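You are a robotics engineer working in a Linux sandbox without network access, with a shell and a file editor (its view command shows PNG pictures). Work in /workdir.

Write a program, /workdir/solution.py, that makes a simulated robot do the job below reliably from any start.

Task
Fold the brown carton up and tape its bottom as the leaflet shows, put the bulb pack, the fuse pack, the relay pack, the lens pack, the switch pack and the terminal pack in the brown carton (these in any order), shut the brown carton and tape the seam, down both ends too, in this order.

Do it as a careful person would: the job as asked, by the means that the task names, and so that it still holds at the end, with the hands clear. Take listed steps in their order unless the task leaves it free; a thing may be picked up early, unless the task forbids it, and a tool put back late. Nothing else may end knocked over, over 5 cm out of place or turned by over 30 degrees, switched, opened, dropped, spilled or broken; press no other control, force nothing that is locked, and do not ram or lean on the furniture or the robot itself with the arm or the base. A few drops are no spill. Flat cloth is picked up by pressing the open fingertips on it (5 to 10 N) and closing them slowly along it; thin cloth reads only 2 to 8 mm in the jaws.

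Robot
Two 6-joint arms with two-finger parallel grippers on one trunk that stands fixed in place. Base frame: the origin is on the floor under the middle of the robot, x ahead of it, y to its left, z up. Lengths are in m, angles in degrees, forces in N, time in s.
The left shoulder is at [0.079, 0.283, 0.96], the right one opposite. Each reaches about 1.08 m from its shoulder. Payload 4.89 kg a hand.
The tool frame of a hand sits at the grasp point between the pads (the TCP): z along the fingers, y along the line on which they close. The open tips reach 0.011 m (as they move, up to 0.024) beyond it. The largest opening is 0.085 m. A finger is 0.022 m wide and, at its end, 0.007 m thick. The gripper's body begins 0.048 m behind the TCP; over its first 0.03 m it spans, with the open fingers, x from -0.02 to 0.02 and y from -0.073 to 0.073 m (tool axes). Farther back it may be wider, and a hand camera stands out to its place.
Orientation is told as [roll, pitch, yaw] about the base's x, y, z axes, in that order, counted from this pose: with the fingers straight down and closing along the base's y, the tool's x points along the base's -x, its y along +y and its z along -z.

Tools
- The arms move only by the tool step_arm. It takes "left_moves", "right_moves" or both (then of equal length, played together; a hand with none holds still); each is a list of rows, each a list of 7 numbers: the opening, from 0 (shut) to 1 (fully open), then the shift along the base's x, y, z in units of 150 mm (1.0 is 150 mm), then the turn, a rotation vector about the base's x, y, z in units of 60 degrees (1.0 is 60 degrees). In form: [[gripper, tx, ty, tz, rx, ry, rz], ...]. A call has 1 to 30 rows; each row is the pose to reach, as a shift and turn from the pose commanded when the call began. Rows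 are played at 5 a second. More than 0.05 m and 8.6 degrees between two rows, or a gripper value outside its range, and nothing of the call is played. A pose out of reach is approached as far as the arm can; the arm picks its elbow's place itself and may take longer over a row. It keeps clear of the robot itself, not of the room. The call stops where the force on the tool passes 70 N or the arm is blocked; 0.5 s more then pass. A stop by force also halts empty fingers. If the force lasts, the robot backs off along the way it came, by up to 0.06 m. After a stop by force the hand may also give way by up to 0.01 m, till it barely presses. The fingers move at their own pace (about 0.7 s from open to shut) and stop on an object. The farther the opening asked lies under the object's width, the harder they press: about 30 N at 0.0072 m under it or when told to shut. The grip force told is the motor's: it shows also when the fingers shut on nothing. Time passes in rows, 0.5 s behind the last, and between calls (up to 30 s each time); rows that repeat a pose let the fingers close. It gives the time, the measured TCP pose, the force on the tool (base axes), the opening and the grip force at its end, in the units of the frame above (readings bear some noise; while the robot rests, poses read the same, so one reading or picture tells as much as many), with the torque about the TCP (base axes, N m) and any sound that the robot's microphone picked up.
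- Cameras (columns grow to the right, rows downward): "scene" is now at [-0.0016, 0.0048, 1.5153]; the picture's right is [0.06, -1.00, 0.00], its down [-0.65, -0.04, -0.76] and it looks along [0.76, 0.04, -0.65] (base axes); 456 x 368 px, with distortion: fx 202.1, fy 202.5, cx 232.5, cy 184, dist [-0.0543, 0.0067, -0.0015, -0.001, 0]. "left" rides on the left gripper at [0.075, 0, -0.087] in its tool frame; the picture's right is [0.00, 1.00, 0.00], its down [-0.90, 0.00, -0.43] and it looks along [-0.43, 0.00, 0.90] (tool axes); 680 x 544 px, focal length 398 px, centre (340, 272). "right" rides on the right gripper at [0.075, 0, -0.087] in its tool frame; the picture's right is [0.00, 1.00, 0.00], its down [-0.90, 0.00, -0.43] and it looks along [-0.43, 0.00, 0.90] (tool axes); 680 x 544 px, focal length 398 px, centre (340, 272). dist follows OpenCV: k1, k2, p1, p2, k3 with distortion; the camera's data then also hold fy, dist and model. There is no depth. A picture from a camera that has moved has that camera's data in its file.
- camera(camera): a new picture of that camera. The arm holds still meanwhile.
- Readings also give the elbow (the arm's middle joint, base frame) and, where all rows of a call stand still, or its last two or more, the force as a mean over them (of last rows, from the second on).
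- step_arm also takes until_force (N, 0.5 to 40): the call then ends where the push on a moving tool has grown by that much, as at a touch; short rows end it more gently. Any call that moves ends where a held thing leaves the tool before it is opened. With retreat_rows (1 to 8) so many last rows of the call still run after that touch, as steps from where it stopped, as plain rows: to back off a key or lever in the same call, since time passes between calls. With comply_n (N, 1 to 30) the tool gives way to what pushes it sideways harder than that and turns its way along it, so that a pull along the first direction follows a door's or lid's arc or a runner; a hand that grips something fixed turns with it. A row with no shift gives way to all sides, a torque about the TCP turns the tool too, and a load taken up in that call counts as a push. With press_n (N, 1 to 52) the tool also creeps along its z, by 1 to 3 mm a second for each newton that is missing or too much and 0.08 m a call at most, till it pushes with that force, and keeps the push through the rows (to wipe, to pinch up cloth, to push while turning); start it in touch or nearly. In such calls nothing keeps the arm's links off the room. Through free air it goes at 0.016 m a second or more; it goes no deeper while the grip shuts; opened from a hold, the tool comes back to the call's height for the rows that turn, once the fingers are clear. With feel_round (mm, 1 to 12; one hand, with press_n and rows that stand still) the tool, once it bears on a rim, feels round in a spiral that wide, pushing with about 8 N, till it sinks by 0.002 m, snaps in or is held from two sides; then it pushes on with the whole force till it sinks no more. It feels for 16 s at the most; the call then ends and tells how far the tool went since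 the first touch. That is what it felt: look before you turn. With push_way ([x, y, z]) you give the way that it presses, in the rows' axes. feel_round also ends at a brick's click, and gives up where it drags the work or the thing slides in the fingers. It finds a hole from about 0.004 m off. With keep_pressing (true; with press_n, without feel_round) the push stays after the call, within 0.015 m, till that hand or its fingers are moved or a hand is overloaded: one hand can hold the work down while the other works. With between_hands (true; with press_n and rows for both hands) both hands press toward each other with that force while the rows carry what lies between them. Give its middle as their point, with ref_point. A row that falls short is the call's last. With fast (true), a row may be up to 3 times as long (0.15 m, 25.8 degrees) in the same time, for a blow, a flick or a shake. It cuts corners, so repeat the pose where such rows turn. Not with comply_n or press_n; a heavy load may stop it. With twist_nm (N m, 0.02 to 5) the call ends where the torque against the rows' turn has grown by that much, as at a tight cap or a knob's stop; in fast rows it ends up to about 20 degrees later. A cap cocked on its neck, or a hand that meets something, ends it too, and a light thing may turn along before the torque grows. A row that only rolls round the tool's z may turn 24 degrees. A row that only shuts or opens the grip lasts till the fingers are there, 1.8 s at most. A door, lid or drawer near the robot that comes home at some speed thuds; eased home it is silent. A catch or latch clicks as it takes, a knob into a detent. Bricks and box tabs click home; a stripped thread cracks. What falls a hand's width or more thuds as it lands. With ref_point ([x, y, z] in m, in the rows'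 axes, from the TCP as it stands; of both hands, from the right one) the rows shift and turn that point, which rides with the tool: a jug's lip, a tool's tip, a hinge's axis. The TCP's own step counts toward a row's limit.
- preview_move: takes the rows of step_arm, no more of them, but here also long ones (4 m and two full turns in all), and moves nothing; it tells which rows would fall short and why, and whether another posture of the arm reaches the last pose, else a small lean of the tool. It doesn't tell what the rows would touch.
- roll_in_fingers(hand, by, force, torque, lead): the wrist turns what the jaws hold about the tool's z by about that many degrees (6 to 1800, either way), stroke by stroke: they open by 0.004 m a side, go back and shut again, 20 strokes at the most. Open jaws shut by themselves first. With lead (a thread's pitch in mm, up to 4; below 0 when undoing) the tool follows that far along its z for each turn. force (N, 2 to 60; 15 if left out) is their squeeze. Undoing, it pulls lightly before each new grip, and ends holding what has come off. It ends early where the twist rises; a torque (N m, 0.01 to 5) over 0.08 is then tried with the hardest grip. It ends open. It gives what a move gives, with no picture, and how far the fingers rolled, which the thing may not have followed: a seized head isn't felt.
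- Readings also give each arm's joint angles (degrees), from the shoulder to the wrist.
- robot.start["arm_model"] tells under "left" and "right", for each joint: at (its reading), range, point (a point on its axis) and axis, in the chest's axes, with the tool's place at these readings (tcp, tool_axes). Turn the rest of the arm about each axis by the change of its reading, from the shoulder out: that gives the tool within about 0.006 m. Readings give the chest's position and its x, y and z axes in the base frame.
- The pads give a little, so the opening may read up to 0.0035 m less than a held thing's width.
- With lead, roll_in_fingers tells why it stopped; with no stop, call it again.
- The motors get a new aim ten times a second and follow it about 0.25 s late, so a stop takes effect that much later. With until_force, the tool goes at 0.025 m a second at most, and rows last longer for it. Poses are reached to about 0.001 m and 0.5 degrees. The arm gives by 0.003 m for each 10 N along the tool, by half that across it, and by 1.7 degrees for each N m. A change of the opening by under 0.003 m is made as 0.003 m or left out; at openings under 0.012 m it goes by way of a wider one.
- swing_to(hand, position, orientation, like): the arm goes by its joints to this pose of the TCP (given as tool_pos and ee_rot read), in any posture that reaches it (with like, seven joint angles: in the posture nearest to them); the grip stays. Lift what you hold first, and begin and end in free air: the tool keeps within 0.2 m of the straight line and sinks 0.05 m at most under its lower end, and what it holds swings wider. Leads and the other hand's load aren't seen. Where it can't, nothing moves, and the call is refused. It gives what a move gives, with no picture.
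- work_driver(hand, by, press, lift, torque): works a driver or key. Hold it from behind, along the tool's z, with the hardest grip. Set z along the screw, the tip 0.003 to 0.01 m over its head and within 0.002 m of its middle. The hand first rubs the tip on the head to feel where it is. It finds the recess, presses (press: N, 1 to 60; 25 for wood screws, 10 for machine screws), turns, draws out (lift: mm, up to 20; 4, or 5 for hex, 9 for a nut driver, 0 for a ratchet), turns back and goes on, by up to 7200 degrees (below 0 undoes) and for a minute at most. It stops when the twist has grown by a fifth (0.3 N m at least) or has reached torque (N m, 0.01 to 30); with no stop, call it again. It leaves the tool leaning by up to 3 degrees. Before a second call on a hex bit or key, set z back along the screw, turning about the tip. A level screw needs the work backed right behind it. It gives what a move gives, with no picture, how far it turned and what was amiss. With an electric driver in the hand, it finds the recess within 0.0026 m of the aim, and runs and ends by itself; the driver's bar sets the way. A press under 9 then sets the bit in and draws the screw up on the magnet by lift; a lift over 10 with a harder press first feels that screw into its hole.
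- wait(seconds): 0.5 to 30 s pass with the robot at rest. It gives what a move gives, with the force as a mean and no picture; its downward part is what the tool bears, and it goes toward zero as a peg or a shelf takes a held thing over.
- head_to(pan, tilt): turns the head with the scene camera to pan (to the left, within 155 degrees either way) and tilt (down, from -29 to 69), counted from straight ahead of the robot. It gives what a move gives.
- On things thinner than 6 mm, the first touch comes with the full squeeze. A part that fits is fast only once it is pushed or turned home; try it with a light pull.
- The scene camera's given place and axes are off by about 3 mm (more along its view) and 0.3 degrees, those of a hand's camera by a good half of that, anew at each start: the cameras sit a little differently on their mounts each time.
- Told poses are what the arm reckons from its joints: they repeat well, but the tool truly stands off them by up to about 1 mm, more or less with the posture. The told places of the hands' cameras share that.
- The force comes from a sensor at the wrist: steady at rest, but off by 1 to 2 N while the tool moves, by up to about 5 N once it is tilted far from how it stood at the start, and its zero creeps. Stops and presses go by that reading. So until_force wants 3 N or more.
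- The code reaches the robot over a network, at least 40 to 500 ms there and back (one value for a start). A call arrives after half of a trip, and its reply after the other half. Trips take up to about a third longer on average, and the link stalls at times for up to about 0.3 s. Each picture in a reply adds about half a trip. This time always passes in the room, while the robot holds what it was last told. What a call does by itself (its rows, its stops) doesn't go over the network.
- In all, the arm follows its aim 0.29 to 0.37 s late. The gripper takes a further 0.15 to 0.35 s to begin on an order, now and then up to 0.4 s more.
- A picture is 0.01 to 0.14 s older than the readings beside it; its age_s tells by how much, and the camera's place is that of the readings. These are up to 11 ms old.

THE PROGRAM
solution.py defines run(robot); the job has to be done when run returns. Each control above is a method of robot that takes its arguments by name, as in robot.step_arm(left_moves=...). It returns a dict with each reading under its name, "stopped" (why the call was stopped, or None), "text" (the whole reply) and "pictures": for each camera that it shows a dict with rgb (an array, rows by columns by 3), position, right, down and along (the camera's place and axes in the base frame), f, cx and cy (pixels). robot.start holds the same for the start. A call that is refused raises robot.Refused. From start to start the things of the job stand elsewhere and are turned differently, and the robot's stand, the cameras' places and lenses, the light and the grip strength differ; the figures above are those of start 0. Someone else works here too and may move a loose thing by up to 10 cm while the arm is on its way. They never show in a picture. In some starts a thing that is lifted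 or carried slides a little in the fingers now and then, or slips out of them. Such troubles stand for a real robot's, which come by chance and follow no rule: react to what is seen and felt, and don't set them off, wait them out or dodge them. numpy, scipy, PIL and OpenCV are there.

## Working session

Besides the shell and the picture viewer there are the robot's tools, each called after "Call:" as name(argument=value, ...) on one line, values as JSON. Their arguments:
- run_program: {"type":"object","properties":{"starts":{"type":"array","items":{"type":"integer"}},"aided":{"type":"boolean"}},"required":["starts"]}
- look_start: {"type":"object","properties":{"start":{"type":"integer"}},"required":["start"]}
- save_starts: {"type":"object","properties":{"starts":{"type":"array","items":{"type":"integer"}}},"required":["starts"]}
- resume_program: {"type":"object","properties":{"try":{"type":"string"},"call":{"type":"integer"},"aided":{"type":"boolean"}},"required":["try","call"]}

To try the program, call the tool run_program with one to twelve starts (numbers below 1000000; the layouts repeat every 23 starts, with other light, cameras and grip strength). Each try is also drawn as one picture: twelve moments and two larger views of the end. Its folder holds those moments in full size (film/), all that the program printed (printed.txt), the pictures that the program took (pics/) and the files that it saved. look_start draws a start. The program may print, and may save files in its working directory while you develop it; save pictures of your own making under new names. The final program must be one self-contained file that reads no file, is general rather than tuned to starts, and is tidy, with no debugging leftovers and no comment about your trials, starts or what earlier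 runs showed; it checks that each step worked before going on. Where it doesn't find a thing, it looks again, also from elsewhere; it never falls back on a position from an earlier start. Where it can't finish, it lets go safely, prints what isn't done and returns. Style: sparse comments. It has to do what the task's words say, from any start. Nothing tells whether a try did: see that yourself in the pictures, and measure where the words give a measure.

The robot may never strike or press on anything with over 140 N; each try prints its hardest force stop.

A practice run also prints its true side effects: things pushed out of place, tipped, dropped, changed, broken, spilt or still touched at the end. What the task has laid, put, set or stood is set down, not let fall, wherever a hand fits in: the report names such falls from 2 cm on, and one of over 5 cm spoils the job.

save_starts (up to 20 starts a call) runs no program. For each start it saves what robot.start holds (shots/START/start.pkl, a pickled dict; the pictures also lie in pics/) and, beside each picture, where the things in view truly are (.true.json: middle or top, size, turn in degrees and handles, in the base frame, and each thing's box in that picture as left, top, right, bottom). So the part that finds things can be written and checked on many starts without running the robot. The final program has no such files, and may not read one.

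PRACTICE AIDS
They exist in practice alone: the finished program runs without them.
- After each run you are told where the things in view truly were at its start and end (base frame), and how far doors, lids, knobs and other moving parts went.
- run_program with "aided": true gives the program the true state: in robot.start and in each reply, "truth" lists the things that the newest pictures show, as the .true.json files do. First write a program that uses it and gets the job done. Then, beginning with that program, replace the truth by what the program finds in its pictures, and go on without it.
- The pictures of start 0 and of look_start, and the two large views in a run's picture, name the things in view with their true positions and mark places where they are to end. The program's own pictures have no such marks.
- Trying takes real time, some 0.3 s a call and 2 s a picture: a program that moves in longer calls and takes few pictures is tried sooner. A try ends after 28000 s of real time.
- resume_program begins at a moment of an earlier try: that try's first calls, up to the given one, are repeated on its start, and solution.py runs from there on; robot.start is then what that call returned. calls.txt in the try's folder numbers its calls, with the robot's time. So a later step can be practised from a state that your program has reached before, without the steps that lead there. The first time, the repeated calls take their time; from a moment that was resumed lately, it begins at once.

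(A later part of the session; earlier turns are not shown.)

Call:
run_program(starts=[23,25,27,29,30,32,34,36,37,39,40,42], aided=false)

```text
start 23: the program ran to its end; ended at 389 s after 150 calls; force stops 0; side effects: post carton back bottom is still touched; post gun is still touched; picture: runs/054_start23/film.png
truly, at the start (base frame, m): brown carton middle [0.843, -0.094, 0.722], turned -97.0 degrees; bulb pack middle [0.807, 0.234, 0.742], turned -99.0 degrees; brown carton inside top [0.802, -0.089, 0.798], turned -97.0 degrees; fuse pack middle [0.79, 0.15, 0.742], turned -104.0 degrees; relay pack middle [0.885, 0.219, 0.742], turned -100.0 degrees; lens pack middle [0.869, 0.135, 0.742], turned -97.0 degrees; switch pack middle [0.964, 0.204, 0.742], turned -103.0 degrees; terminal pack middle [0.947, 0.119, 0.742], turned -101.0 degrees; brown carton back bottom flap middle [0.74, -0.232, 0.731], turned to 0.0 degrees (shut 90.0, open 0.0); brown carton front bottom flap middle [0.758, -0.084, 0.722], turned to 0.0 degrees (shut 90.0, open 0.0); brown carton left bottom flap middle [0.765, -0.054, 0.728], turned to 0.0 degrees (shut 90.0, open 0.0); brown carton back wall middle [0.826, -0.243, 0.731], turned to 178.0 degrees (shut 90.0, open 0.0); brown carton left wall middle [0.847, -0.064, 0.728], turned to 2.0 degrees (shut 90.0, open 0.0)
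truly, at the end (base frame, m): brown carton middle [0.722, -0.177, 0.844], turned -45.0 degrees; bulb pack middle [0.807, 0.234, 0.742], turned -99.0 degrees; brown carton inside top [0.776, -0.122, 0.886], turned -45.0 degrees; switch pack middle [0.964, 0.204, 0.742], turned -103.0 degrees; brown carton back bottom flap middle [0.807, -0.099, 0.892], turned to 90.2 degrees (shut 90.0, open 0.0); red tape gun middle [0.61, 0.063, 0.994], turned -48.0 degrees; brown carton left bottom flap middle [0.728, -0.077, 0.888], turned to 89.9 degrees (shut 90.0, open 0.0); brown carton right bottom flap middle [0.827, -0.172, 0.888], turned to 89.9 degrees (shut 90.0, open 0.0); brown carton front bottom flap middle [0.749, -0.15, 0.892], turned to 90.2 degrees (shut 90.0, open 0.0); brown carton left wall middle [0.702, -0.049, 0.844], turned to 87.7 degrees (shut 90.0, open 0.0); brown carton right wall middle [0.853, -0.2, 0.844], turned to 87.7 degrees (shut 90.0, open 0.0); brown carton left top flap middle [0.702, -0.048, 0.762], turned to -0.7 degrees (shut 90.0, open 0.0); green packing tray middle [0.877, 0.177, 0.726], turned -101.0 degrees; carton leaflet middle [1.259, -0.107, 0.853], turned -72.0 degrees
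truly, parts that move: brown carton back bottom flap turns from 90 (shut) to 0 (open) degrees: 0 at the start, -12.6 to 90.3 on the way, 90.2 at the end; brown carton front bottom flap turns from 90 (shut) to 0 (open) degrees: 0 at the start, -0.5 to 90.3 on the way, 90.2 at the end; brown carton left bottom flap turns from 90 (shut) to 0 (open) degrees: 0 at the start, -0.1 to 90 on the way, 89.9 at the end; brown carton back wall turns from 90 (shut) to 0 (open) degrees: 178 at the start, 45 to 178 on the way, 92.3 at the end; brown carton left wall turns from 90 (shut) to 0 (open) degrees: 2 at the start, 2 to 135 on the way, 87.7 at the end; brown carton left top flap turns from 90 (shut) to 0 (open) degrees: 0 at the start, -0.7 to 0 on the way, -0.7 at the end; brown carton front top flap turns from 90 (shut) to 0 (open) degrees: 0 at the start, 0 to 6.3 on the way, 6.3 at the end; brown carton back top flap turns from 90 (shut) to 0 (open) degrees: 0 at the start, 0 to 2.9 on the way, 2.6 at the end
!! #144 Failed('a hand fell short') ['seal:1765', 'tape_seam:1750', 'do:864']
!! #146 Failed('a hand fell short') ['let_go:2035', 'put_gun_down:1627', 'travel:1357', 'move:867', 'do:864']
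!! #148 Failed('a hand fell short') ['let_go:2035', 'put_gun_down:1627', 'travel:1357', 'move:867', 'do:864']
!! #150 Failed('a hand fell short') ['let_go:2035', 'put_gun_down:1627', 'travel:1357', 'move:867', 'do:864']
!! #150 Failed('tape its bottom') []
FAILED #150 Failed('tape its bottom') ['work:2274']

start 25: the program ran to its end; ended at 1568 s after 531 calls; force stops 0; side effects: none; picture: runs/054_start25/film.png
truly, at the start (base frame, m): brown carton middle [0.855, -0.265, 0.722], turned -90.0 degrees; bulb pack middle [0.942, -0.03, 0.742], turned 93.0 degrees; brown carton inside top [0.813, -0.265, 0.798], turned -90.0 degrees; fuse pack middle [0.942, 0.056, 0.742], turned 88.0 degrees; relay pack middle [0.862, -0.031, 0.742], turned 92.0 degrees; lens pack middle [0.862, 0.055, 0.742], turned 95.0 degrees; switch pack middle [0.782, -0.032, 0.742], turned 89.0 degrees; terminal pack middle [0.782, 0.054, 0.742], turned 91.0 degrees; green packing tray middle [0.862, 0.012, 0.726], turned 91.0 degrees; brown carton front bottom flap middle [0.769, -0.265, 0.722], turned to 0.0 degrees (shut 90.0, open 0.0); brown carton left bottom flap middle [0.773, -0.235, 0.728], turned to 0.0 degrees (shut 90.0, open 0.0); brown carton back bottom flap middle [0.769, -0.415, 0.731], turned to 0.0 degrees (shut 90.0, open 0.0); brown carton right bottom flap middle [0.773, -0.445, 0.724], turned to -0.0 degrees (shut 90.0, open 0.0)
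truly, at the end (base frame, m): brown carton middle [0.838, -0.204, 0.77], turned -47.0 degrees
truly, parts that move: brown carton front bottom flap turns from 90 (shut) to 0 (open) degrees: 0 at the start, 0 to 90.3 on the way, 90 at the end; brown carton left bottom flap turns from 90 (shut) to 0 (open) degrees: 0 at the start, -0.2 to 92.2 on the way, 89.7 at the end; brown carton back bottom flap turns from 90 (shut) to 0 (open) degrees: 0 at the start, -19.2 to 90.3 on the way, 90 at the end; brown carton right bottom flap turns from 90 (shut) to 0 (open) degrees: -0 at the start, -0.6 to 92.1 on the way, 89.7 at the end; brown carton back wall turns from 90 (shut) to 0 (open) degrees: 178 at the start, 45 to 178 on the way, 91.4 at the end; brown carton left wall turns from 90 (shut) to 0 (open) degrees: 2 at the start, 2 to 135 on the way, 88.6 at the end; brown carton back top flap turns from 90 (shut) to 0 (open) degrees: 0 at the start, -57.1 to 90.3 on the way, 90.2 at the end; brown carton front top flap turns from 90 (shut) to 0 (open) degrees: 0 at the start, -33.4 to 90.3 on the way, 90.2 at the end
OK

start 27: the program ran to its end; ended at 1275 s after 511 calls; force stops 0; side effects: none; picture: runs/054_start27/film.png
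truly, at the start (base frame, m): bulb pack middle [0.764, 0.164, 0.742], turned -82.0 degrees; brown carton inside top [0.811, -0.128, 0.798], turned -105.0 degrees; fuse pack middle [0.772, 0.079, 0.742], turned -87.0 degrees; relay pack middle [0.844, 0.172, 0.742], turned -83.0 degrees; lens pack middle [0.852, 0.086, 0.742], turned -80.0 degrees; switch pack middle [0.923, 0.18, 0.742], turned -86.0 degrees; terminal pack middle [0.931, 0.094, 0.742], turned -84.0 degrees; brown carton back bottom flap middle [0.73, -0.262, 0.731], turned to 0.0 degrees (shut 90.0, open 0.0); brown carton back wall middle [0.814, -0.284, 0.731], turned to 178.0 degrees (shut 90.0, open 0.0); green packing tray middle [0.848, 0.129, 0.726], turned -84.0 degrees; brown carton front bottom flap middle [0.768, -0.117, 0.722], turned to 0.0 degrees (shut 90.0, open 0.0); brown carton left bottom flap middle [0.78, -0.089, 0.728], turned to 0.0 degrees (shut 90.0, open 0.0); brown carton back top flap middle [0.897, -0.306, 0.731], turned to 0.0 degrees (shut 90.0, open 0.0); brown carton left wall middle [0.859, -0.11, 0.728], turned to 2.0 degrees (shut 90.0, open 0.0); brown carton front top flap middle [0.935, -0.161, 0.722], turned to 0.0 degrees (shut 90.0, open 0.0); brown carton left top flap middle [0.939, -0.131, 0.728], turned to 0.0 degrees (shut 90.0, open 0.0)
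truly, at the end (base frame, m): brown carton middle [0.842, -0.096, 0.77], turned -47.0 degrees
truly, parts that move: brown carton back bottom flap turns from 90 (shut) to 0 (open) degrees: 0 at the start, -18.7 to 90.3 on the way, 90 at the end; brown carton back wall turns from 90 (shut) to 0 (open) degrees: 178 at the start, 45 to 178 on the way, 91.5 at the end; brown carton front bottom flap turns from 90 (shut) to 0 (open) degrees: 0 at the start, 0 to 90.3 on the way, 90 at the end; brown carton left bottom flap turns from 90 (shut) to 0 (open) degrees: 0 at the start, -0.1 to 92.4 on the way, 89.7 at the end; brown carton back top flap turns from 90 (shut) to 0 (open) degrees: 0 at the start, -59.3 to 90.3 on the way, 90.2 at the end; brown carton left wall turns from 90 (shut) to 0 (open) degrees: 2 at the start, 2 to 135 on the way, 88.5 at the end; brown carton front top flap turns from 90 (shut) to 0 (open) degrees: 0 at the start, -34.9 to 90.1 on the way, 90.1 at the end; brown carton left top flap turns from 90 (shut) to 0 (open) degrees: 0 at the start, -0.1 to 91.5 on the way, 89.9 at the end
OK

start 29: the program ran to its end; ended at 1612 s after 572 calls; force stops 0; side effects: none; picture: runs/054_start29/film.png
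truly, at the start (base frame, m): brown carton middle [0.851, -0.299, 0.722], turned -97.0 degrees; bulb pack middle [0.969, 0.008, 0.742], turned 119.0 degrees; brown carton inside top [0.809, -0.294, 0.798], turned -97.0 degrees; fuse pack middle [0.931, 0.084, 0.742], turned 114.0 degrees; relay pack middle [0.898, -0.028, 0.742], turned 118.0 degrees; lens pack middle [0.859, 0.048, 0.742], turned 121.0 degrees; switch pack middle [0.827, -0.064, 0.742], turned 115.0 degrees; terminal pack middle [0.788, 0.012, 0.742], turned 117.0 degrees; brown carton front bottom flap middle [0.765, -0.289, 0.722], turned to 0.0 degrees (shut 90.0, open 0.0); brown carton left bottom flap middle [0.773, -0.259, 0.728], turned to 0.0 degrees (shut 90.0, open 0.0); brown carton back bottom flap middle [0.748, -0.437, 0.731], turned to 0.0 degrees (shut 90.0, open 0.0); brown carton right bottom flap middle [0.748, -0.468, 0.724], turned to -0.0 degrees (shut 90.0, open 0.0); brown carton left wall middle [0.854, -0.269, 0.728], turned to 2.0 degrees (shut 90.0, open 0.0); brown carton back wall middle [0.833, -0.448, 0.731], turned to 178.0 degrees (shut 90.0, open 0.0); brown carton left top flap middle [0.936, -0.278, 0.728], turned to 0.0 degrees (shut 90.0, open 0.0); brown carton front top flap middle [0.937, -0.309, 0.722], turned to 0.0 degrees (shut 90.0, open 0.0)
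truly, at the end (base frame, m): brown carton middle [0.835, -0.214, 0.77], turned -42.0 degrees
truly, parts that move: brown carton front bottom flap turns from 90 (shut) to 0 (open) degrees: 0 at the start, 0 to 90.3 on the way, 90 at the end; brown carton left bottom flap turns from 90 (shut) to 0 (open) degrees: 0 at the start, -0.1 to 92.4 on the way, 89.7 at the end; brown carton back bottom flap turns from 90 (shut) to 0 (open) degrees: 0 at the start, -18.4 to 90.3 on the way, 90 at the end; brown carton right bottom flap turns from 90 (shut) to 0 (open) degrees: -0 at the start, -0.7 to 92.6 on the way, 89.7 at the end; brown carton left wall turns from 90 (shut) to 0 (open) degrees: 2 at the start, 2 to 135 on the way, 88.8 at the end; brown carton back wall turns from 90 (shut) to 0 (open) degrees: 178 at the start, 45 to 178 on the way, 91.2 at the end; brown carton left top flap turns from 90 (shut) to 0 (open) degrees: 0 at the start, -0.4 to 91.4 on the way, 89.8 at the end; brown carton front top flap turns from 90 (shut) to 0 (open) degrees: 0 at the start, -34.9 to 90 on the way, 90 at the end
OK

start 30: the program ran to its end; ended at 1276 s after 517 calls; force stops 0; side effects: post carton front top is still touched; post gun is still touched; picture: runs/054_start30/film.png
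truly, at the start (base frame, m): brown carton middle [0.85, -0.121, 0.722], turned -97.0 degrees; bulb pack middle [0.876, 0.273, 0.742], turned 172.0 degrees; brown carton inside top [0.808, -0.116, 0.798], turned -97.0 degrees; fuse pack middle [0.791, 0.288, 0.742], turned 167.0 degrees; relay pack middle [0.862, 0.194, 0.742], turned 171.0 degrees; lens pack middle [0.777, 0.209, 0.742], turned 174.0 degrees; switch pack middle [0.848, 0.116, 0.742], turned 168.0 degrees; terminal pack middle [0.763, 0.13, 0.742], turned 170.0 degrees; brown carton back bottom flap middle [0.745, -0.259, 0.731], turned to 0.0 degrees (shut 90.0, open 0.0); brown carton front bottom flap middle [0.764, -0.11, 0.722], turned to 0.0 degrees (shut 90.0, open 0.0); brown carton left bottom flap middle [0.772, -0.081, 0.728], turned to 0.0 degrees (shut 90.0, open 0.0); brown carton back wall middle [0.831, -0.27, 0.731], turned to 178.0 degrees (shut 90.0, open 0.0); brown carton left wall middle [0.854, -0.091, 0.728], turned to 2.0 degrees (shut 90.0, open 0.0); brown carton left top flap middle [0.935, -0.102, 0.728], turned to 0.0 degrees (shut 90.0, open 0.0); brown carton back top flap middle [0.917, -0.281, 0.731], turned to 0.0 degrees (shut 90.0, open 0.0); brown carton front top flap middle [0.935, -0.132, 0.722], turned to 0.0 degrees (shut 90.0, open 0.0)
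truly, at the end (base frame, m): brown carton middle [0.846, -0.084, 0.77], turned -48.0 degrees; brown carton front top flap middle [0.818, -0.11, 0.818], turned to 90.2 degrees (shut 90.0, open 0.0); red tape gun middle [0.621, 0.047, 0.955], turned -48.0 degrees; brown carton left top flap middle [0.745, -0.086, 0.814], turned to 89.9 degrees (shut 90.0, open 0.0); brown carton right top flap middle [0.835, -0.189, 0.814], turned to 89.9 degrees (shut 90.0, open 0.0); brown carton back top flap middle [0.763, -0.165, 0.818], turned to 90.2 degrees (shut 90.0, open 0.0); brown carton left wall middle [0.719, -0.058, 0.77], turned to 88.3 degrees (shut 90.0, open 0.0); brown carton right wall middle [0.862, -0.217, 0.77], turned to 88.3 degrees (shut 90.0, open 0.0); brown carton back wall middle [0.734, -0.19, 0.77], turned to 91.7 degrees (shut 90.0, open 0.0); green packing tray middle [0.819, 0.202, 0.726], turned 170.0 degrees; carton leaflet middle [1.236, -0.168, 0.853], turned -80.0 degrees
truly, parts that move: brown carton back bottom flap turns from 90 (shut) to 0 (open) degrees: 0 at the start, -13.2 to 90.3 on the way, 90 at the end; brown carton front bottom flap turns from 90 (shut) to 0 (open) degrees: 0 at the start, 0 to 90.3 on the way, 90 at the end; brown carton left bottom flap turns from 90 (shut) to 0 (open) degrees: 0 at the start, 0 to 92.5 on the way, 89.7 at the end; brown carton back wall turns from 90 (shut) to 0 (open) degrees: 178 at the start, 45 to 178 on the way, 91.7 at the end; brown carton left wall turns from 90 (shut) to 0 (open) degrees: 2 at the start, 2 to 135 on the way, 88.3 at the end; brown carton left top flap turns from 90 (shut) to 0 (open) degrees: 0 at the start, -0.5 to 90.8 on the way, 89.9 at the end; brown carton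 back top flap turns from 90 (shut) to 0 (open) degrees: 0 at the start, -56.2 to 90.3 on the way, 90.2 at the end; brown carton front top flap turns from 90 (shut) to 0 (open) degrees: 0 at the start, -32.8 to 90.3 on the way, 90.2 at the end
!! #378 Failed('there is no room for the arms') ['pack_up:2026', 'move_pack:1998', 'lower_pack:1982', 'arrive:1369', 'travel:1357', 'route:903', 'choose:776']
!! #511 Failed('a hand fell short') ['seal:1765', 'tape_seam:1750', 'do:864']
!! #513 Failed('a hand fell short') ['let_go:2035', 'put_gun_down:1627', 'travel:1357', 'move:867', 'do:864']
!! #515 Failed('a hand fell short') ['let_go:2035', 'put_gun_down:1627', 'travel:1357', 'move:867', 'do:864']
!! #517 Failed('a hand fell short') ['let_go:2035', 'put_gun_down:1627', 'travel:1357', 'move:867', 'do:864']
!! #517 Failed('shut it and tape the seam') []
FAILED #517 Failed('shut it and tape the seam') ['work:2274']

start 32: the program ran to its end; ended at 1357 s after 539 calls; force stops 0; side effects: none; picture: runs/054_start32/film.png
truly, at the start (base frame, m): brown carton middle [0.842, -0.146, 0.722], turned -91.0 degrees; bulb pack middle [0.85, 0.233, 0.742], turned -106.0 degrees; brown carton inside top [0.8, -0.146, 0.798], turned -91.0 degrees; fuse pack middle [0.823, 0.152, 0.742], turned -111.0 degrees; relay pack middle [0.926, 0.208, 0.742], turned -107.0 degrees; lens pack middle [0.899, 0.127, 0.742], turned -104.0 degrees; switch pack middle [1.002, 0.183, 0.742], turned -110.0 degrees; terminal pack middle [0.975, 0.101, 0.742], turned -108.0 degrees; brown carton left bottom flap middle [0.76, -0.115, 0.728], turned to 0.0 degrees (shut 90.0, open 0.0); brown carton front bottom flap middle [0.756, -0.145, 0.722], turned to 0.0 degrees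 (shut 90.0, open 0.0); brown carton back bottom flap middle [0.754, -0.295, 0.731], turned to 0.0 degrees (shut 90.0, open 0.0); brown carton right bottom flap middle [0.757, -0.325, 0.724], turned to -0.0 degrees (shut 90.0, open 0.0); brown carton left wall middle [0.842, -0.116, 0.728], turned to 2.0 degrees (shut 90.0, open 0.0); brown carton back wall middle [0.84, -0.296, 0.731], turned to 178.0 degrees (shut 90.0, open 0.0); brown carton left top flap middle [0.925, -0.117, 0.728], turned to 0.0 degrees (shut 90.0, open 0.0); brown carton front top flap middle [0.928, -0.147, 0.722], turned to 0.0 degrees (shut 90.0, open 0.0)
truly, at the end (base frame, m): brown carton middle [0.849, -0.072, 0.77], turned -48.0 degrees
truly, parts that move: brown carton left bottom flap turns from 90 (shut) to 0 (open) degrees: 0 at the start, -0.2 to 90 on the way, 89.7 at the end; brown carton front bottom flap turns from 90 (shut) to 0 (open) degrees: 0 at the start, -0.3 to 90.3 on the way, 90 at the end; brown carton back bottom flap turns from 90 (shut) to 0 (open) degrees: 0 at the start, -18.8 to 90.3 on the way, 90 at the end; brown carton right bottom flap turns from 90 (shut) to 0 (open) degrees: -0 at the start, -1.1 to 90 on the way, 89.7 at the end; brown carton left wall turns from 90 (shut) to 0 (open) degrees: 2 at the start, 2 to 135 on the way, 89.2 at the end; brown carton back wall turns from 90 (shut) to 0 (open) degrees: 178 at the start, 45 to 178 on the way, 90.8 at the end; brown carton left top flap turns from 90 (shut) to 0 (open) degrees: 0 at the start, -0.2 to 91.6 on the way, 89.9 at the end; brown carton front top flap turns from 90 (shut) to 0 (open) degrees: 0 at the start, -32.4 to 90.1 on the way, 90.1 at the end
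OK

start 34: the program ran to its end; ended at 1123 s after 473 calls; force stops 0; side effects: none; picture: runs/054_start34/film.png
truly, at the start (base frame, m): bulb pack middle [0.774, 0.169, 0.742], turned 167.0 degrees; brown carton inside top [0.677, -0.22, 0.798], turned -78.0 degrees; fuse pack middle [0.691, 0.191, 0.742], turned 162.0 degrees; relay pack middle [0.753, 0.091, 0.742], turned 166.0 degrees; lens pack middle [0.67, 0.114, 0.742], turned 169.0 degrees; switch pack middle [0.732, 0.014, 0.742], turned 163.0 degrees; terminal pack middle [0.649, 0.037, 0.742], turned 165.0 degrees; green packing tray middle [0.712, 0.103, 0.726], turned 165.0 degrees; brown carton left bottom flap middle [0.632, -0.198, 0.728], turned to 0.0 degrees (shut 90.0, open 0.0); brown carton front bottom flap middle [0.634, -0.229, 0.722], turned to 0.0 degrees (shut 90.0, open 0.0); brown carton left wall middle [0.712, -0.182, 0.728], turned to 2.0 degrees (shut 90.0, open 0.0); brown carton back bottom flap middle [0.664, -0.376, 0.731], turned to 0.0 degrees (shut 90.0, open 0.0); brown carton back wall middle [0.749, -0.358, 0.731], turned to 178.0 degrees (shut 90.0, open 0.0); brown carton left top flap middle [0.793, -0.165, 0.728], turned to 0.0 degrees (shut 90.0, open 0.0); brown carton front top flap middle [0.803, -0.194, 0.722], turned to 0.0 degrees (shut 90.0, open 0.0); brown carton back top flap middle [0.833, -0.34, 0.731], turned to 0.0 degrees (shut 90.0, open 0.0)
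truly, at the end (base frame, m): brown carton middle [0.745, -0.145, 0.77], turned -48.0 degrees
truly, parts that move: brown carton left bottom flap turns from 90 (shut) to 0 (open) degrees: 0 at the start, 0 to 93.2 on the way, 89.7 at the end; brown carton front bottom flap turns from 90 (shut) to 0 (open) degrees: 0 at the start, 0 to 90.3 on the way, 90 at the end; brown carton left wall turns from 90 (shut) to 0 (open) degrees: 2 at the start, 2 to 135 on the way, 88.9 at the end; brown carton back bottom flap turns from 90 (shut) to 0 (open) degrees: 0 at the start, -19.5 to 90.3 on the way, 90 at the end; brown carton back wall turns from 90 (shut) to 0 (open) degrees: 178 at the start, 45 to 178 on the way, 91.1 at the end; brown carton left top flap turns from 90 (shut) to 0 (open) degrees: 0 at the start, -0.3 to 91.1 on the way, 89.9 at the end; brown carton front top flap turns from 90 (shut) to 0 (open) degrees: 0 at the start, -34.3 to 90.1 on the way, 90.1 at the end; brown carton back top flap turns from 90 (shut) to 0 (open) degrees: 0 at the start, -41.4 to 90.3 on the way, 90.2 at the end
OK

start 36: the program ran to its end; ended at 1120 s after 456 calls; force stops 0; side effects: none; picture: runs/054_start36/film.png
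truly, at the start (base frame, m): brown carton middle [0.768, -0.079, 0.722], turned -45.0 degrees; bulb pack middle [0.763, 0.296, 0.742], turned -104.0 degrees; brown carton inside top [0.738, -0.109, 0.798], turned -45.0 degrees; fuse pack middle [0.738, 0.214, 0.742], turned -109.0 degrees; relay pack middle [0.839, 0.274, 0.742], turned -105.0 degrees; lens pack middle [0.815, 0.191, 0.742], turned -102.0 degrees; switch pack middle [0.916, 0.251, 0.742], turned -108.0 degrees; terminal pack middle [0.892, 0.169, 0.742], turned -106.0 degrees; brown carton left bottom flap middle [0.689, -0.117, 0.728], turned to 0.0 degrees (shut 90.0, open 0.0); brown carton front bottom flap middle [0.707, -0.141, 0.722], turned to 0.0 degrees (shut 90.0, open 0.0); brown carton left wall middle [0.746, -0.058, 0.728], turned to 2.0 degrees (shut 90.0, open 0.0); green packing tray middle [0.827, 0.232, 0.726], turned -106.0 degrees; brown carton left top flap middle [0.804, 0.001, 0.728], turned to 0.0 degrees (shut 90.0, open 0.0); brown carton front top flap middle [0.828, -0.018, 0.722], turned to 0.0 degrees (shut 90.0, open 0.0); brown carton back bottom flap middle [0.814, -0.246, 0.731], turned to 0.0 degrees (shut 90.0, open 0.0); brown carton back wall middle [0.875, -0.184, 0.731], turned to 178.0 degrees (shut 90.0, open 0.0)
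truly, at the end (base frame, m): brown carton middle [0.802, -0.071, 0.77], turned -47.0 degrees
truly, parts that move: brown carton left bottom flap turns from 90 (shut) to 0 (open) degrees: 0 at the start, 0 to 91.8 on the way, 89.7 at the end; brown carton front bottom flap turns from 90 (shut) to 0 (open) degrees: 0 at the start, 0 to 90.3 on the way, 90 at the end; brown carton left wall turns from 90 (shut) to 0 (open) degrees: 2 at the start, 2 to 135 on the way, 88.3 at the end; brown carton left top flap turns from 90 (shut) to 0 (open) degrees: 0 at the start, -0.2 to 91.3 on the way, 89.9 at the end; brown carton front top flap turns from 90 (shut) to 0 (open) degrees: 0 at the start, -35.8 to 90.2 on the way, 90.2 at the end; brown carton back bottom flap turns from 90 (shut) to 0 (open) degrees: 0 at the start, -18.7 to 90.3 on the way, 90 at the end; brown carton back wall turns from 90 (shut) to 0 (open) degrees: 178 at the start, 45 to 178 on the way, 91.7 at the end; brown carton right bottom flap turns from 90 (shut) to 0 (open) degrees: -0 at the start, -0.9 to 92.1 on the way, 89.7 at the end
OK

start 37: the program ran to its end; ended at 1330 s after 527 calls; force stops 0; side effects: none; picture: runs/054_start37/film.png
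truly, at the start (base frame, m): brown carton middle [0.865, -0.181, 0.722], turned -83.0 degrees; bulb pack middle [0.807, 0.175, 0.742], turned -108.0 degrees; brown carton inside top [0.823, -0.186, 0.798], turned -83.0 degrees; fuse pack middle [0.778, 0.094, 0.742], turned -113.0 degrees; relay pack middle [0.882, 0.148, 0.742], turned -109.0 degrees; lens pack middle [0.853, 0.067, 0.742], turned -106.0 degrees; switch pack middle [0.957, 0.12, 0.742], turned -112.0 degrees; terminal pack middle [0.928, 0.04, 0.742], turned -110.0 degrees; brown carton back bottom flap middle [0.798, -0.34, 0.731], turned to 0.0 degrees (shut 90.0, open 0.0); brown carton front bottom flap middle [0.779, -0.192, 0.722], turned to 0.0 degrees (shut 90.0, open 0.0); brown carton left bottom flap middle [0.78, -0.161, 0.728], turned to 0.0 degrees (shut 90.0, open 0.0); brown carton back wall middle [0.883, -0.33, 0.731], turned to 178.0 degrees (shut 90.0, open 0.0); brown carton left wall middle [0.861, -0.151, 0.728], turned to 2.0 degrees (shut 90.0, open 0.0); green packing tray middle [0.867, 0.107, 0.726], turned -110.0 degrees; brown carton back top flap middle [0.969, -0.319, 0.731], turned to 0.0 degrees (shut 90.0, open 0.0); brown carton left top flap middle [0.943, -0.141, 0.728], turned to 0.0 degrees (shut 90.0, open 0.0)
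truly, at the end (base frame, m): brown carton middle [0.808, -0.124, 0.77], turned -36.0 degrees
truly, parts that move: brown carton back bottom flap turns from 90 (shut) to 0 (open) degrees: 0 at the start, -19.8 to 90.3 on the way, 90 at the end; brown carton front bottom flap turns from 90 (shut) to 0 (open) degrees: 0 at the start, -0.4 to 90.3 on the way, 90 at the end; brown carton left bottom flap turns from 90 (shut) to 0 (open) degrees: 0 at the start, 0 to 90.5 on the way, 89.7 at the end; brown carton back wall turns from 90 (shut) to 0 (open) degrees: 178 at the start, 45 to 178 on the way, 91.8 at the end; brown carton left wall turns from 90 (shut) to 0 (open) degrees: 2 at the start, 2 to 135 on the way, 88.2 at the end; brown carton back top flap turns from 90 (shut) to 0 (open) degrees: 0 at the start, -39.2 to 90.3 on the way, 90.2 at the end; brown carton left top flap turns from 90 (shut) to 0 (open) degrees: 0 at the start, -1.6 to 92.2 on the way, 89.9 at the end; brown carton front top flap turns from 90 (shut) to 0 (open) degrees: 0 at the start, -51.6 to 90.1 on the way, 90.1 at the end
OK

start 39: the program ran to its end; ended at 1381 s after 526 calls; force stops 0; side effects: none; picture: runs/054_start39/film.png
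truly, at the start (base frame, m): bulb pack middle [0.954, -0.008, 0.742], turned 87.0 degrees; brown carton inside top [0.826, -0.223, 0.798], turned -97.0 degrees; fuse pack middle [0.961, 0.078, 0.742], turned 82.0 degrees; relay pack middle [0.874, -0.002, 0.742], turned 86.0 degrees; lens pack middle [0.881, 0.084, 0.742], turned 89.0 degrees; switch pack middle [0.794, 0.005, 0.742], turned 83.0 degrees; terminal pack middle [0.801, 0.09, 0.742], turned 85.0 degrees; brown carton back bottom flap middle [0.763, -0.366, 0.731], turned to 0.0 degrees (shut 90.0, open 0.0); brown carton front bottom flap middle [0.782, -0.218, 0.722], turned to 0.0 degrees (shut 90.0, open 0.0); brown carton left bottom flap middle [0.79, -0.188, 0.728], turned to 0.0 degrees (shut 90.0, open 0.0); brown carton back wall middle [0.849, -0.377, 0.731], turned to 178.0 degrees (shut 90.0, open 0.0); brown carton left wall middle [0.872, -0.199, 0.728], turned to 2.0 degrees (shut 90.0, open 0.0); brown carton back top flap middle [0.934, -0.388, 0.731], turned to 0.0 degrees (shut 90.0, open 0.0); brown carton left top flap middle [0.954, -0.209, 0.728], turned to 0.0 degrees (shut 90.0, open 0.0); green packing tray middle [0.877, 0.041, 0.726], turned 85.0 degrees; brown carton front top flap middle [0.954, -0.24, 0.722], turned to 0.0 degrees (shut 90.0, open 0.0)
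truly, at the end (base frame, m): brown carton middle [0.824, -0.139, 0.77], turned -40.0 degrees; bulb pack middle [0.793, -0.178, 0.742], turned 49.0 degrees; brown carton inside top [0.775, -0.198, 0.728], turned -40.0 degrees; fuse pack middle [0.75, -0.228, 0.741], turned -129.0 degrees; relay pack middle [0.84, -0.215, 0.745], turned 52.0 degrees; lens pack middle [0.797, -0.269, 0.745], turned -131.0 degrees; switch pack middle [0.744, -0.14, 0.745], turned -131.0 degrees; terminal pack middle [0.705, -0.185, 0.745], turned -129.0 degrees; brown carton front top flap middle [0.819, -0.145, 0.855], turned to 12.4 degrees (shut 90.0, open 0.0); brown carton back top flap middle [0.717, -0.27, 0.853], turned to -24.7 degrees (shut 90.0, open 0.0); brown carton left top flap middle [0.724, -0.153, 0.819], turned to 82.2 degrees (shut 90.0, open 0.0); brown carton right top flap middle [0.829, -0.245, 0.826], turned to 72.2 degrees (shut 90.0, open 0.0); brown carton left wall middle [0.694, -0.13, 0.77], turned to 88.8 degrees (shut 90.0, open 0.0); brown carton back wall middle [0.727, -0.258, 0.77], turned to 91.2 degrees (shut 90.0, open 0.0); brown carton left bottom flap middle [0.724, -0.154, 0.725], turned to 89.7 degrees (shut 90.0, open 0.0); brown carton front bottom flap middle [0.8, -0.168, 0.722], turned to 90.0 degrees (shut 90.0, open 0.0)
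truly, parts that move: brown carton back bottom flap turns from 90 (shut) to 0 (open) degrees: 0 at the start, -19.7 to 90.3 on the way, 90 at the end; brown carton front bottom flap turns from 90 (shut) to 0 (open) degrees: 0 at the start, -0.2 to 90.3 on the way, 90 at the end; brown carton left bottom flap turns from 90 (shut) to 0 (open) degrees: 0 at the start, -0.1 to 90 on the way, 89.7 at the end; brown carton back wall turns from 90 (shut) to 0 (open) degrees: 178 at the start, 45 to 178 on the way, 91.2 at the end; brown carton left wall turns from 90 (shut) to 0 (open) degrees: 2 at the start, 2 to 135 on the way, 88.8 at the end; brown carton back top flap turns from 90 (shut) to 0 (open) degrees: 0 at the start, -57.6 to 3.2 on the way, -24.7 at the end; brown carton left top flap turns from 90 (shut) to 0 (open) degrees: 0 at the start, -0.2 to 92.1 on the way, 82.2 at the end; brown carton front top flap turns from 90 (shut) to 0 (open) degrees: 0 at the start, -34.9 to 59.2 on the way, 12.4 at the end
!! #438 Failed("stopped in row 9 (right hand): the force on the tool changed by as much as was asked; the commanded po ['seal:1763', 'fold_long_flaps:1558', 'do:864']
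!! #468 Failed('a flap is not in the fingers') ['seal:1763', 'fold_long_flaps:1554', 'pinch:1445', 'check_pinch:1449']
!! #497 Failed('a flap is not in the fingers') ['seal:1763', 'fold_long_flaps:1554', 'pinch:1445', 'check_pinch:1449']
!! #526 Failed('a flap is not in the fingers') ['seal:1763', 'fold_long_flaps:1554', 'pinch:1445', 'check_pinch:1449']
!! #526 Failed('shut it and tape the seam') []
FAILED #526 Failed('shut it and tape the seam') ['work:2274']

start 40: the program ran to its end; ended at 1556 s after 560 calls; force stops 0; side effects: none; picture: runs/054_start40/film.png
truly, at the start (base frame, m): bulb pack middle [0.812, 0.025, 0.742], turned -33.0 degrees; brown carton inside top [0.813, -0.215, 0.798], turned -90.0 degrees; fuse pack middle [0.882, -0.025, 0.742], turned -38.0 degrees; relay pack middle [0.858, 0.09, 0.742], turned -34.0 degrees; lens pack middle [0.928, 0.04, 0.742], turned -31.0 degrees; switch pack middle [0.904, 0.155, 0.742], turned -37.0 degrees; terminal pack middle [0.974, 0.105, 0.742], turned -35.0 degrees; brown carton back bottom flap middle [0.769, -0.365, 0.731], turned to 0.0 degrees (shut 90.0, open 0.0); brown carton front bottom flap middle [0.769, -0.215, 0.722], turned to 0.0 degrees (shut 90.0, open 0.0); brown carton left bottom flap middle [0.773, -0.185, 0.728], turned to 0.0 degrees (shut 90.0, open 0.0); brown carton back wall middle [0.855, -0.365, 0.731], turned to 178.0 degrees (shut 90.0, open 0.0); brown carton left wall middle [0.855, -0.185, 0.728], turned to 2.0 degrees (shut 90.0, open 0.0); green packing tray middle [0.893, 0.065, 0.726], turned -35.0 degrees
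truly, at the end (base frame, m): brown carton middle [0.841, -0.136, 0.77], turned -47.0 degrees
truly, parts that move: brown carton back bottom flap turns from 90 (shut) to 0 (open) degrees: 0 at the start, -12.1 to 90.3 on the way, 90 at the end; brown carton front bottom flap turns from 90 (shut) to 0 (open) degrees: 0 at the start, 0 to 90.3 on the way, 90 at the end; brown carton left bottom flap turns from 90 (shut) to 0 (open) degrees: 0 at the start, 0 to 92.5 on the way, 89.7 at the end; brown carton back wall turns from 90 (shut) to 0 (open) degrees: 178 at the start, 45 to 178 on the way, 91.6 at the end; brown carton left wall turns from 90 (shut) to 0 (open) degrees: 2 at the start, 2 to 135 on the way, 88.4 at the end; brown carton left top flap turns from 90 (shut) to 0 (open) degrees: 0 at the start, -0.5 to 91.4 on the way, 89.9 at the end; brown carton front top flap turns from 90 (shut) to 0 (open) degrees: 0 at the start, -36.1 to 90.1 on the way, 90.1 at the end; brown carton right bottom flap turns from 90 (shut) to 0 (open) degrees: -0 at the start, -1 to 92.5 on the way, 89.7 at the end
OK

start 42: the program ran to its end; ended at 1253 s after 496 calls; force stops 0; side effects: none; picture: runs/054_start42/film.png
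truly, at the start (base frame, m): brown carton middle [0.824, -0.176, 0.722], turned -102.0 degrees; bulb pack middle [0.756, 0.131, 0.742], turned -99.0 degrees; brown carton inside top [0.783, -0.167, 0.798], turned -102.0 degrees; fuse pack middle [0.739, 0.046, 0.742], turned -104.0 degrees; relay pack middle [0.834, 0.116, 0.742], turned -100.0 degrees; lens pack middle [0.818, 0.031, 0.742], turned -97.0 degrees; switch pack middle [0.913, 0.1, 0.742], turned -103.0 degrees; terminal pack middle [0.896, 0.016, 0.742], turned -101.0 degrees; brown carton back bottom flap middle [0.708, -0.304, 0.731], turned to 0.0 degrees (shut 90.0, open 0.0); brown carton right bottom flap middle [0.705, -0.334, 0.724], turned to -0.0 degrees (shut 90.0, open 0.0); green packing tray middle [0.826, 0.073, 0.726], turned -101.0 degrees; brown carton front bottom flap middle [0.74, -0.157, 0.722], turned to 0.0 degrees (shut 90.0, open 0.0); brown carton left bottom flap middle [0.75, -0.129, 0.728], turned to 0.0 degrees (shut 90.0, open 0.0); brown carton back wall middle [0.792, -0.322, 0.731], turned to 178.0 degrees (shut 90.0, open 0.0); brown carton left wall middle [0.831, -0.146, 0.728], turned to 2.0 degrees (shut 90.0, open 0.0); brown carton back top flap middle [0.877, -0.341, 0.731], turned to 0.0 degrees (shut 90.0, open 0.0)
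truly, at the end (base frame, m): brown carton middle [0.794, -0.132, 0.77], turned -48.0 degrees
truly, parts that move: brown carton back bottom flap turns from 90 (shut) to 0 (open) degrees: 0 at the start, -12.5 to 90.3 on the way, 89.9 at the end; brown carton right bottom flap turns from 90 (shut) to 0 (open) degrees: -0 at the start, -1.1 to 90 on the way, 89.7 at the end; brown carton front bottom flap turns from 90 (shut) to 0 (open) degrees: 0 at the start, -0.6 to 90.3 on the way, 90 at the end; brown carton left bottom flap turns from 90 (shut) to 0 (open) degrees: 0 at the start, 0 to 90.3 on the way, 89.7 at the end; brown carton back wall turns from 90 (shut) to 0 (open) degrees: 178 at the start, 45 to 178 on the way, 91.3 at the end; brown carton left wall turns from 90 (shut) to 0 (open) degrees: 2 at the start, 2 to 135 on the way, 88.7 at the end; brown carton back top flap turns from 90 (shut) to 0 (open) degrees: 0 at the start, -39.9 to 90.3 on the way, 90.2 at the end; brown carton front top flap turns from 90 (shut) to 0 (open) degrees: 0 at the start, -33.2 to 89.9 on the way, 89.9 at the end
!! #323 Slipped('a thing has slipped out of the right hand') ['pack_up:2026', 'move_pack:1998', 'lower_pack:1982', 'arrive:1369', 'travel:1357', 'move:867', 'do:863', 'play:846', 'check_loads:1635', 'check_loads:860']
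OK
```

```bash
cd /workdir && sed -n 1750p solution.py; tail -32 runs/054_start23/log.txt | cut -c1-250; echo ....; grep -n -B12 -A3 "#511 Failed" runs/054_start30/log.txt | cut -c1-250
```

```text
        self.do(plan()['part'], step=0.008)
   #66 stays q0.66
   bear 0.0156 19.1
   #85 see inv(0.7799 -0.1216 -47.7 c90 n90 f90 r90 l90) q0.87  
== #85 t242 take_gun inv(0.7799 -0.1216 -47.7 c90 n90 f90 r90 l90) 03:20
   #89 gun (0.7917 -0.4392 -0.4) 1
   #103 hold 0.1929 44.8
== #103 t290 tape_seam inv(0.7799 -0.1216 -47.7 c90 n90 f90 r90 l90) 03:21
   bear 0.0052 6.7
   bear 0.0008 8.3
   #122 stopped in row 4 (left hand): the held thing left the tool; the commanded pose is now the measured one
   bear 0.0080 19.2
   bear 0.0037 6.2
   #144 right hand out of reach, approached as far as the arm can: row 16 (row 16: the arm would meet the other arm; short by 0.008 m and 0.0 degrees)
!! #144 Failed('a hand fell short') ['seal:1765', 'tape_seam:1750', 'do:864']
== #144 t380 let_go inv(0.7799 -0.1216 -47.7 c90 n90 f90 r90 l90) 03:25
   #145 right hand out of reach, approached as far as the arm can: row 1 (row 1: the arm would meet the other arm; short by 0.014 m and 0.0 degrees)
== #145 t381 put_gun_down inv(0.7799 -0.1216 -47.7 c90 n90 f90 r90 l90) 03:25
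   #146 right hand out of reach, approached as far as the arm can: row 1 (row 1: the arm would meet the other arm; short by 0.019 m and 0.0 degrees)
!! #146 Failed('a hand fell short') ['let_go:2035', 'put_gun_down:1627', 'travel:1357', 'move:867', 'do:864']
== #146 t383 let_go inv(0.7799 -0.1216 -47.7 c90 n90 f90 r90 l90) 03:25
   #147 right hand out of reach, approached as far as the arm can: row 1 (row 1: the arm would meet the other arm; short by 0.014 m and 0.0 degrees)
== #147 t384 put_gun_down inv(0.7799 -0.1216 -47.7 c90 n90 f90 r90 l90) 03:25
   #148 right hand out of reach, approached as far as the arm can: row 1 (row 1: the arm would meet the other arm; short by 0.019 m and 0.0 degrees)
!! #148 Failed('a hand fell short') ['let_go:2035', 'put_gun_down:1627', 'travel:1357', 'move:867', 'do:864']
== #148 t386 let_go inv(0.7799 -0.1216 -47.7 c90 n90 f90 r90 l90) 03:25
   #149 right hand out of reach, approached as far as the arm can: row 1 (row 1: the arm would meet the other arm; short by 0.014 m and 0.0 degrees)
== #149 t387 put_gun_down inv(0.7799 -0.1216 -47.7 c90 n90 f90 r90 l90) 03:25
   #150 right hand out of reach, approached as far as the arm can: row 1 (row 1: the arm would meet the other arm; short by 0.019 m and 0.0 degrees)
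!! #150 Failed('a hand fell short') ['let_go:2035', 'put_gun_down:1627', 'travel:1357', 'move:867', 'do:864']
!! #150 Failed('tape its bottom') []
   #150 failed l F[-1.8, -1.6, 19.2] w0.0000 r F[-1.7, 0.7, -4.8] w0.0220
== #150 t389 end inv(0.7799 -0.1216 -47.7 c90 n90 f90 r90 l90) 03:25
....
111-   bear 0.0160 18.0
112-   #458 see upr(0.7884 -0.1362 -47.9 c91 n90 f90 r90 l90) q0.91  
113-== #458 t1155 take_gun upr(0.7884 -0.1362 -47.9 c91 n90 f90 r90 l90) 03:38
114-   #462 gun (0.8006 -0.4767 1.9) 1
115-   #476 hold 0.1951 45.6
116-== #476 t1199 tape_seam upr(0.7884 -0.1362 -47.9 c91 n90 f90 r90 l90) 03:40
117-   bear 0.0025 6.9
118-   bear 0.0037 8.9
119-   #493 stopped in row 4 (left hand): the held thing left the tool; the commanded pose is now the measured one
120-   bear 0.0102 19.8
121-   bear 0.0016 6.8
122-   #511 right hand out of reach, approached as far as the arm can: row 20 (row 20: the arm would meet the other arm; short by 0.006 m and 0.0 degrees)
123:!! #511 Failed('a hand fell short') ['seal:1765', 'tape_seam:1750', 'do:864']
124-== #511 t1269 let_go upr(0.7884 -0.1362 -47.9 c91 n90 f90 r90 l90) 03:42
125-   #512 right hand out of reach, approached as far as the arm can: row 1 (row 1: the arm would meet the other arm; short by 0.014 m and 0.0 degrees)
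126-== #512 t1270 put_gun_down upr(0.7884 -0.1362 -47.9 c91 n90 f90 r90 l90) 03:42
```

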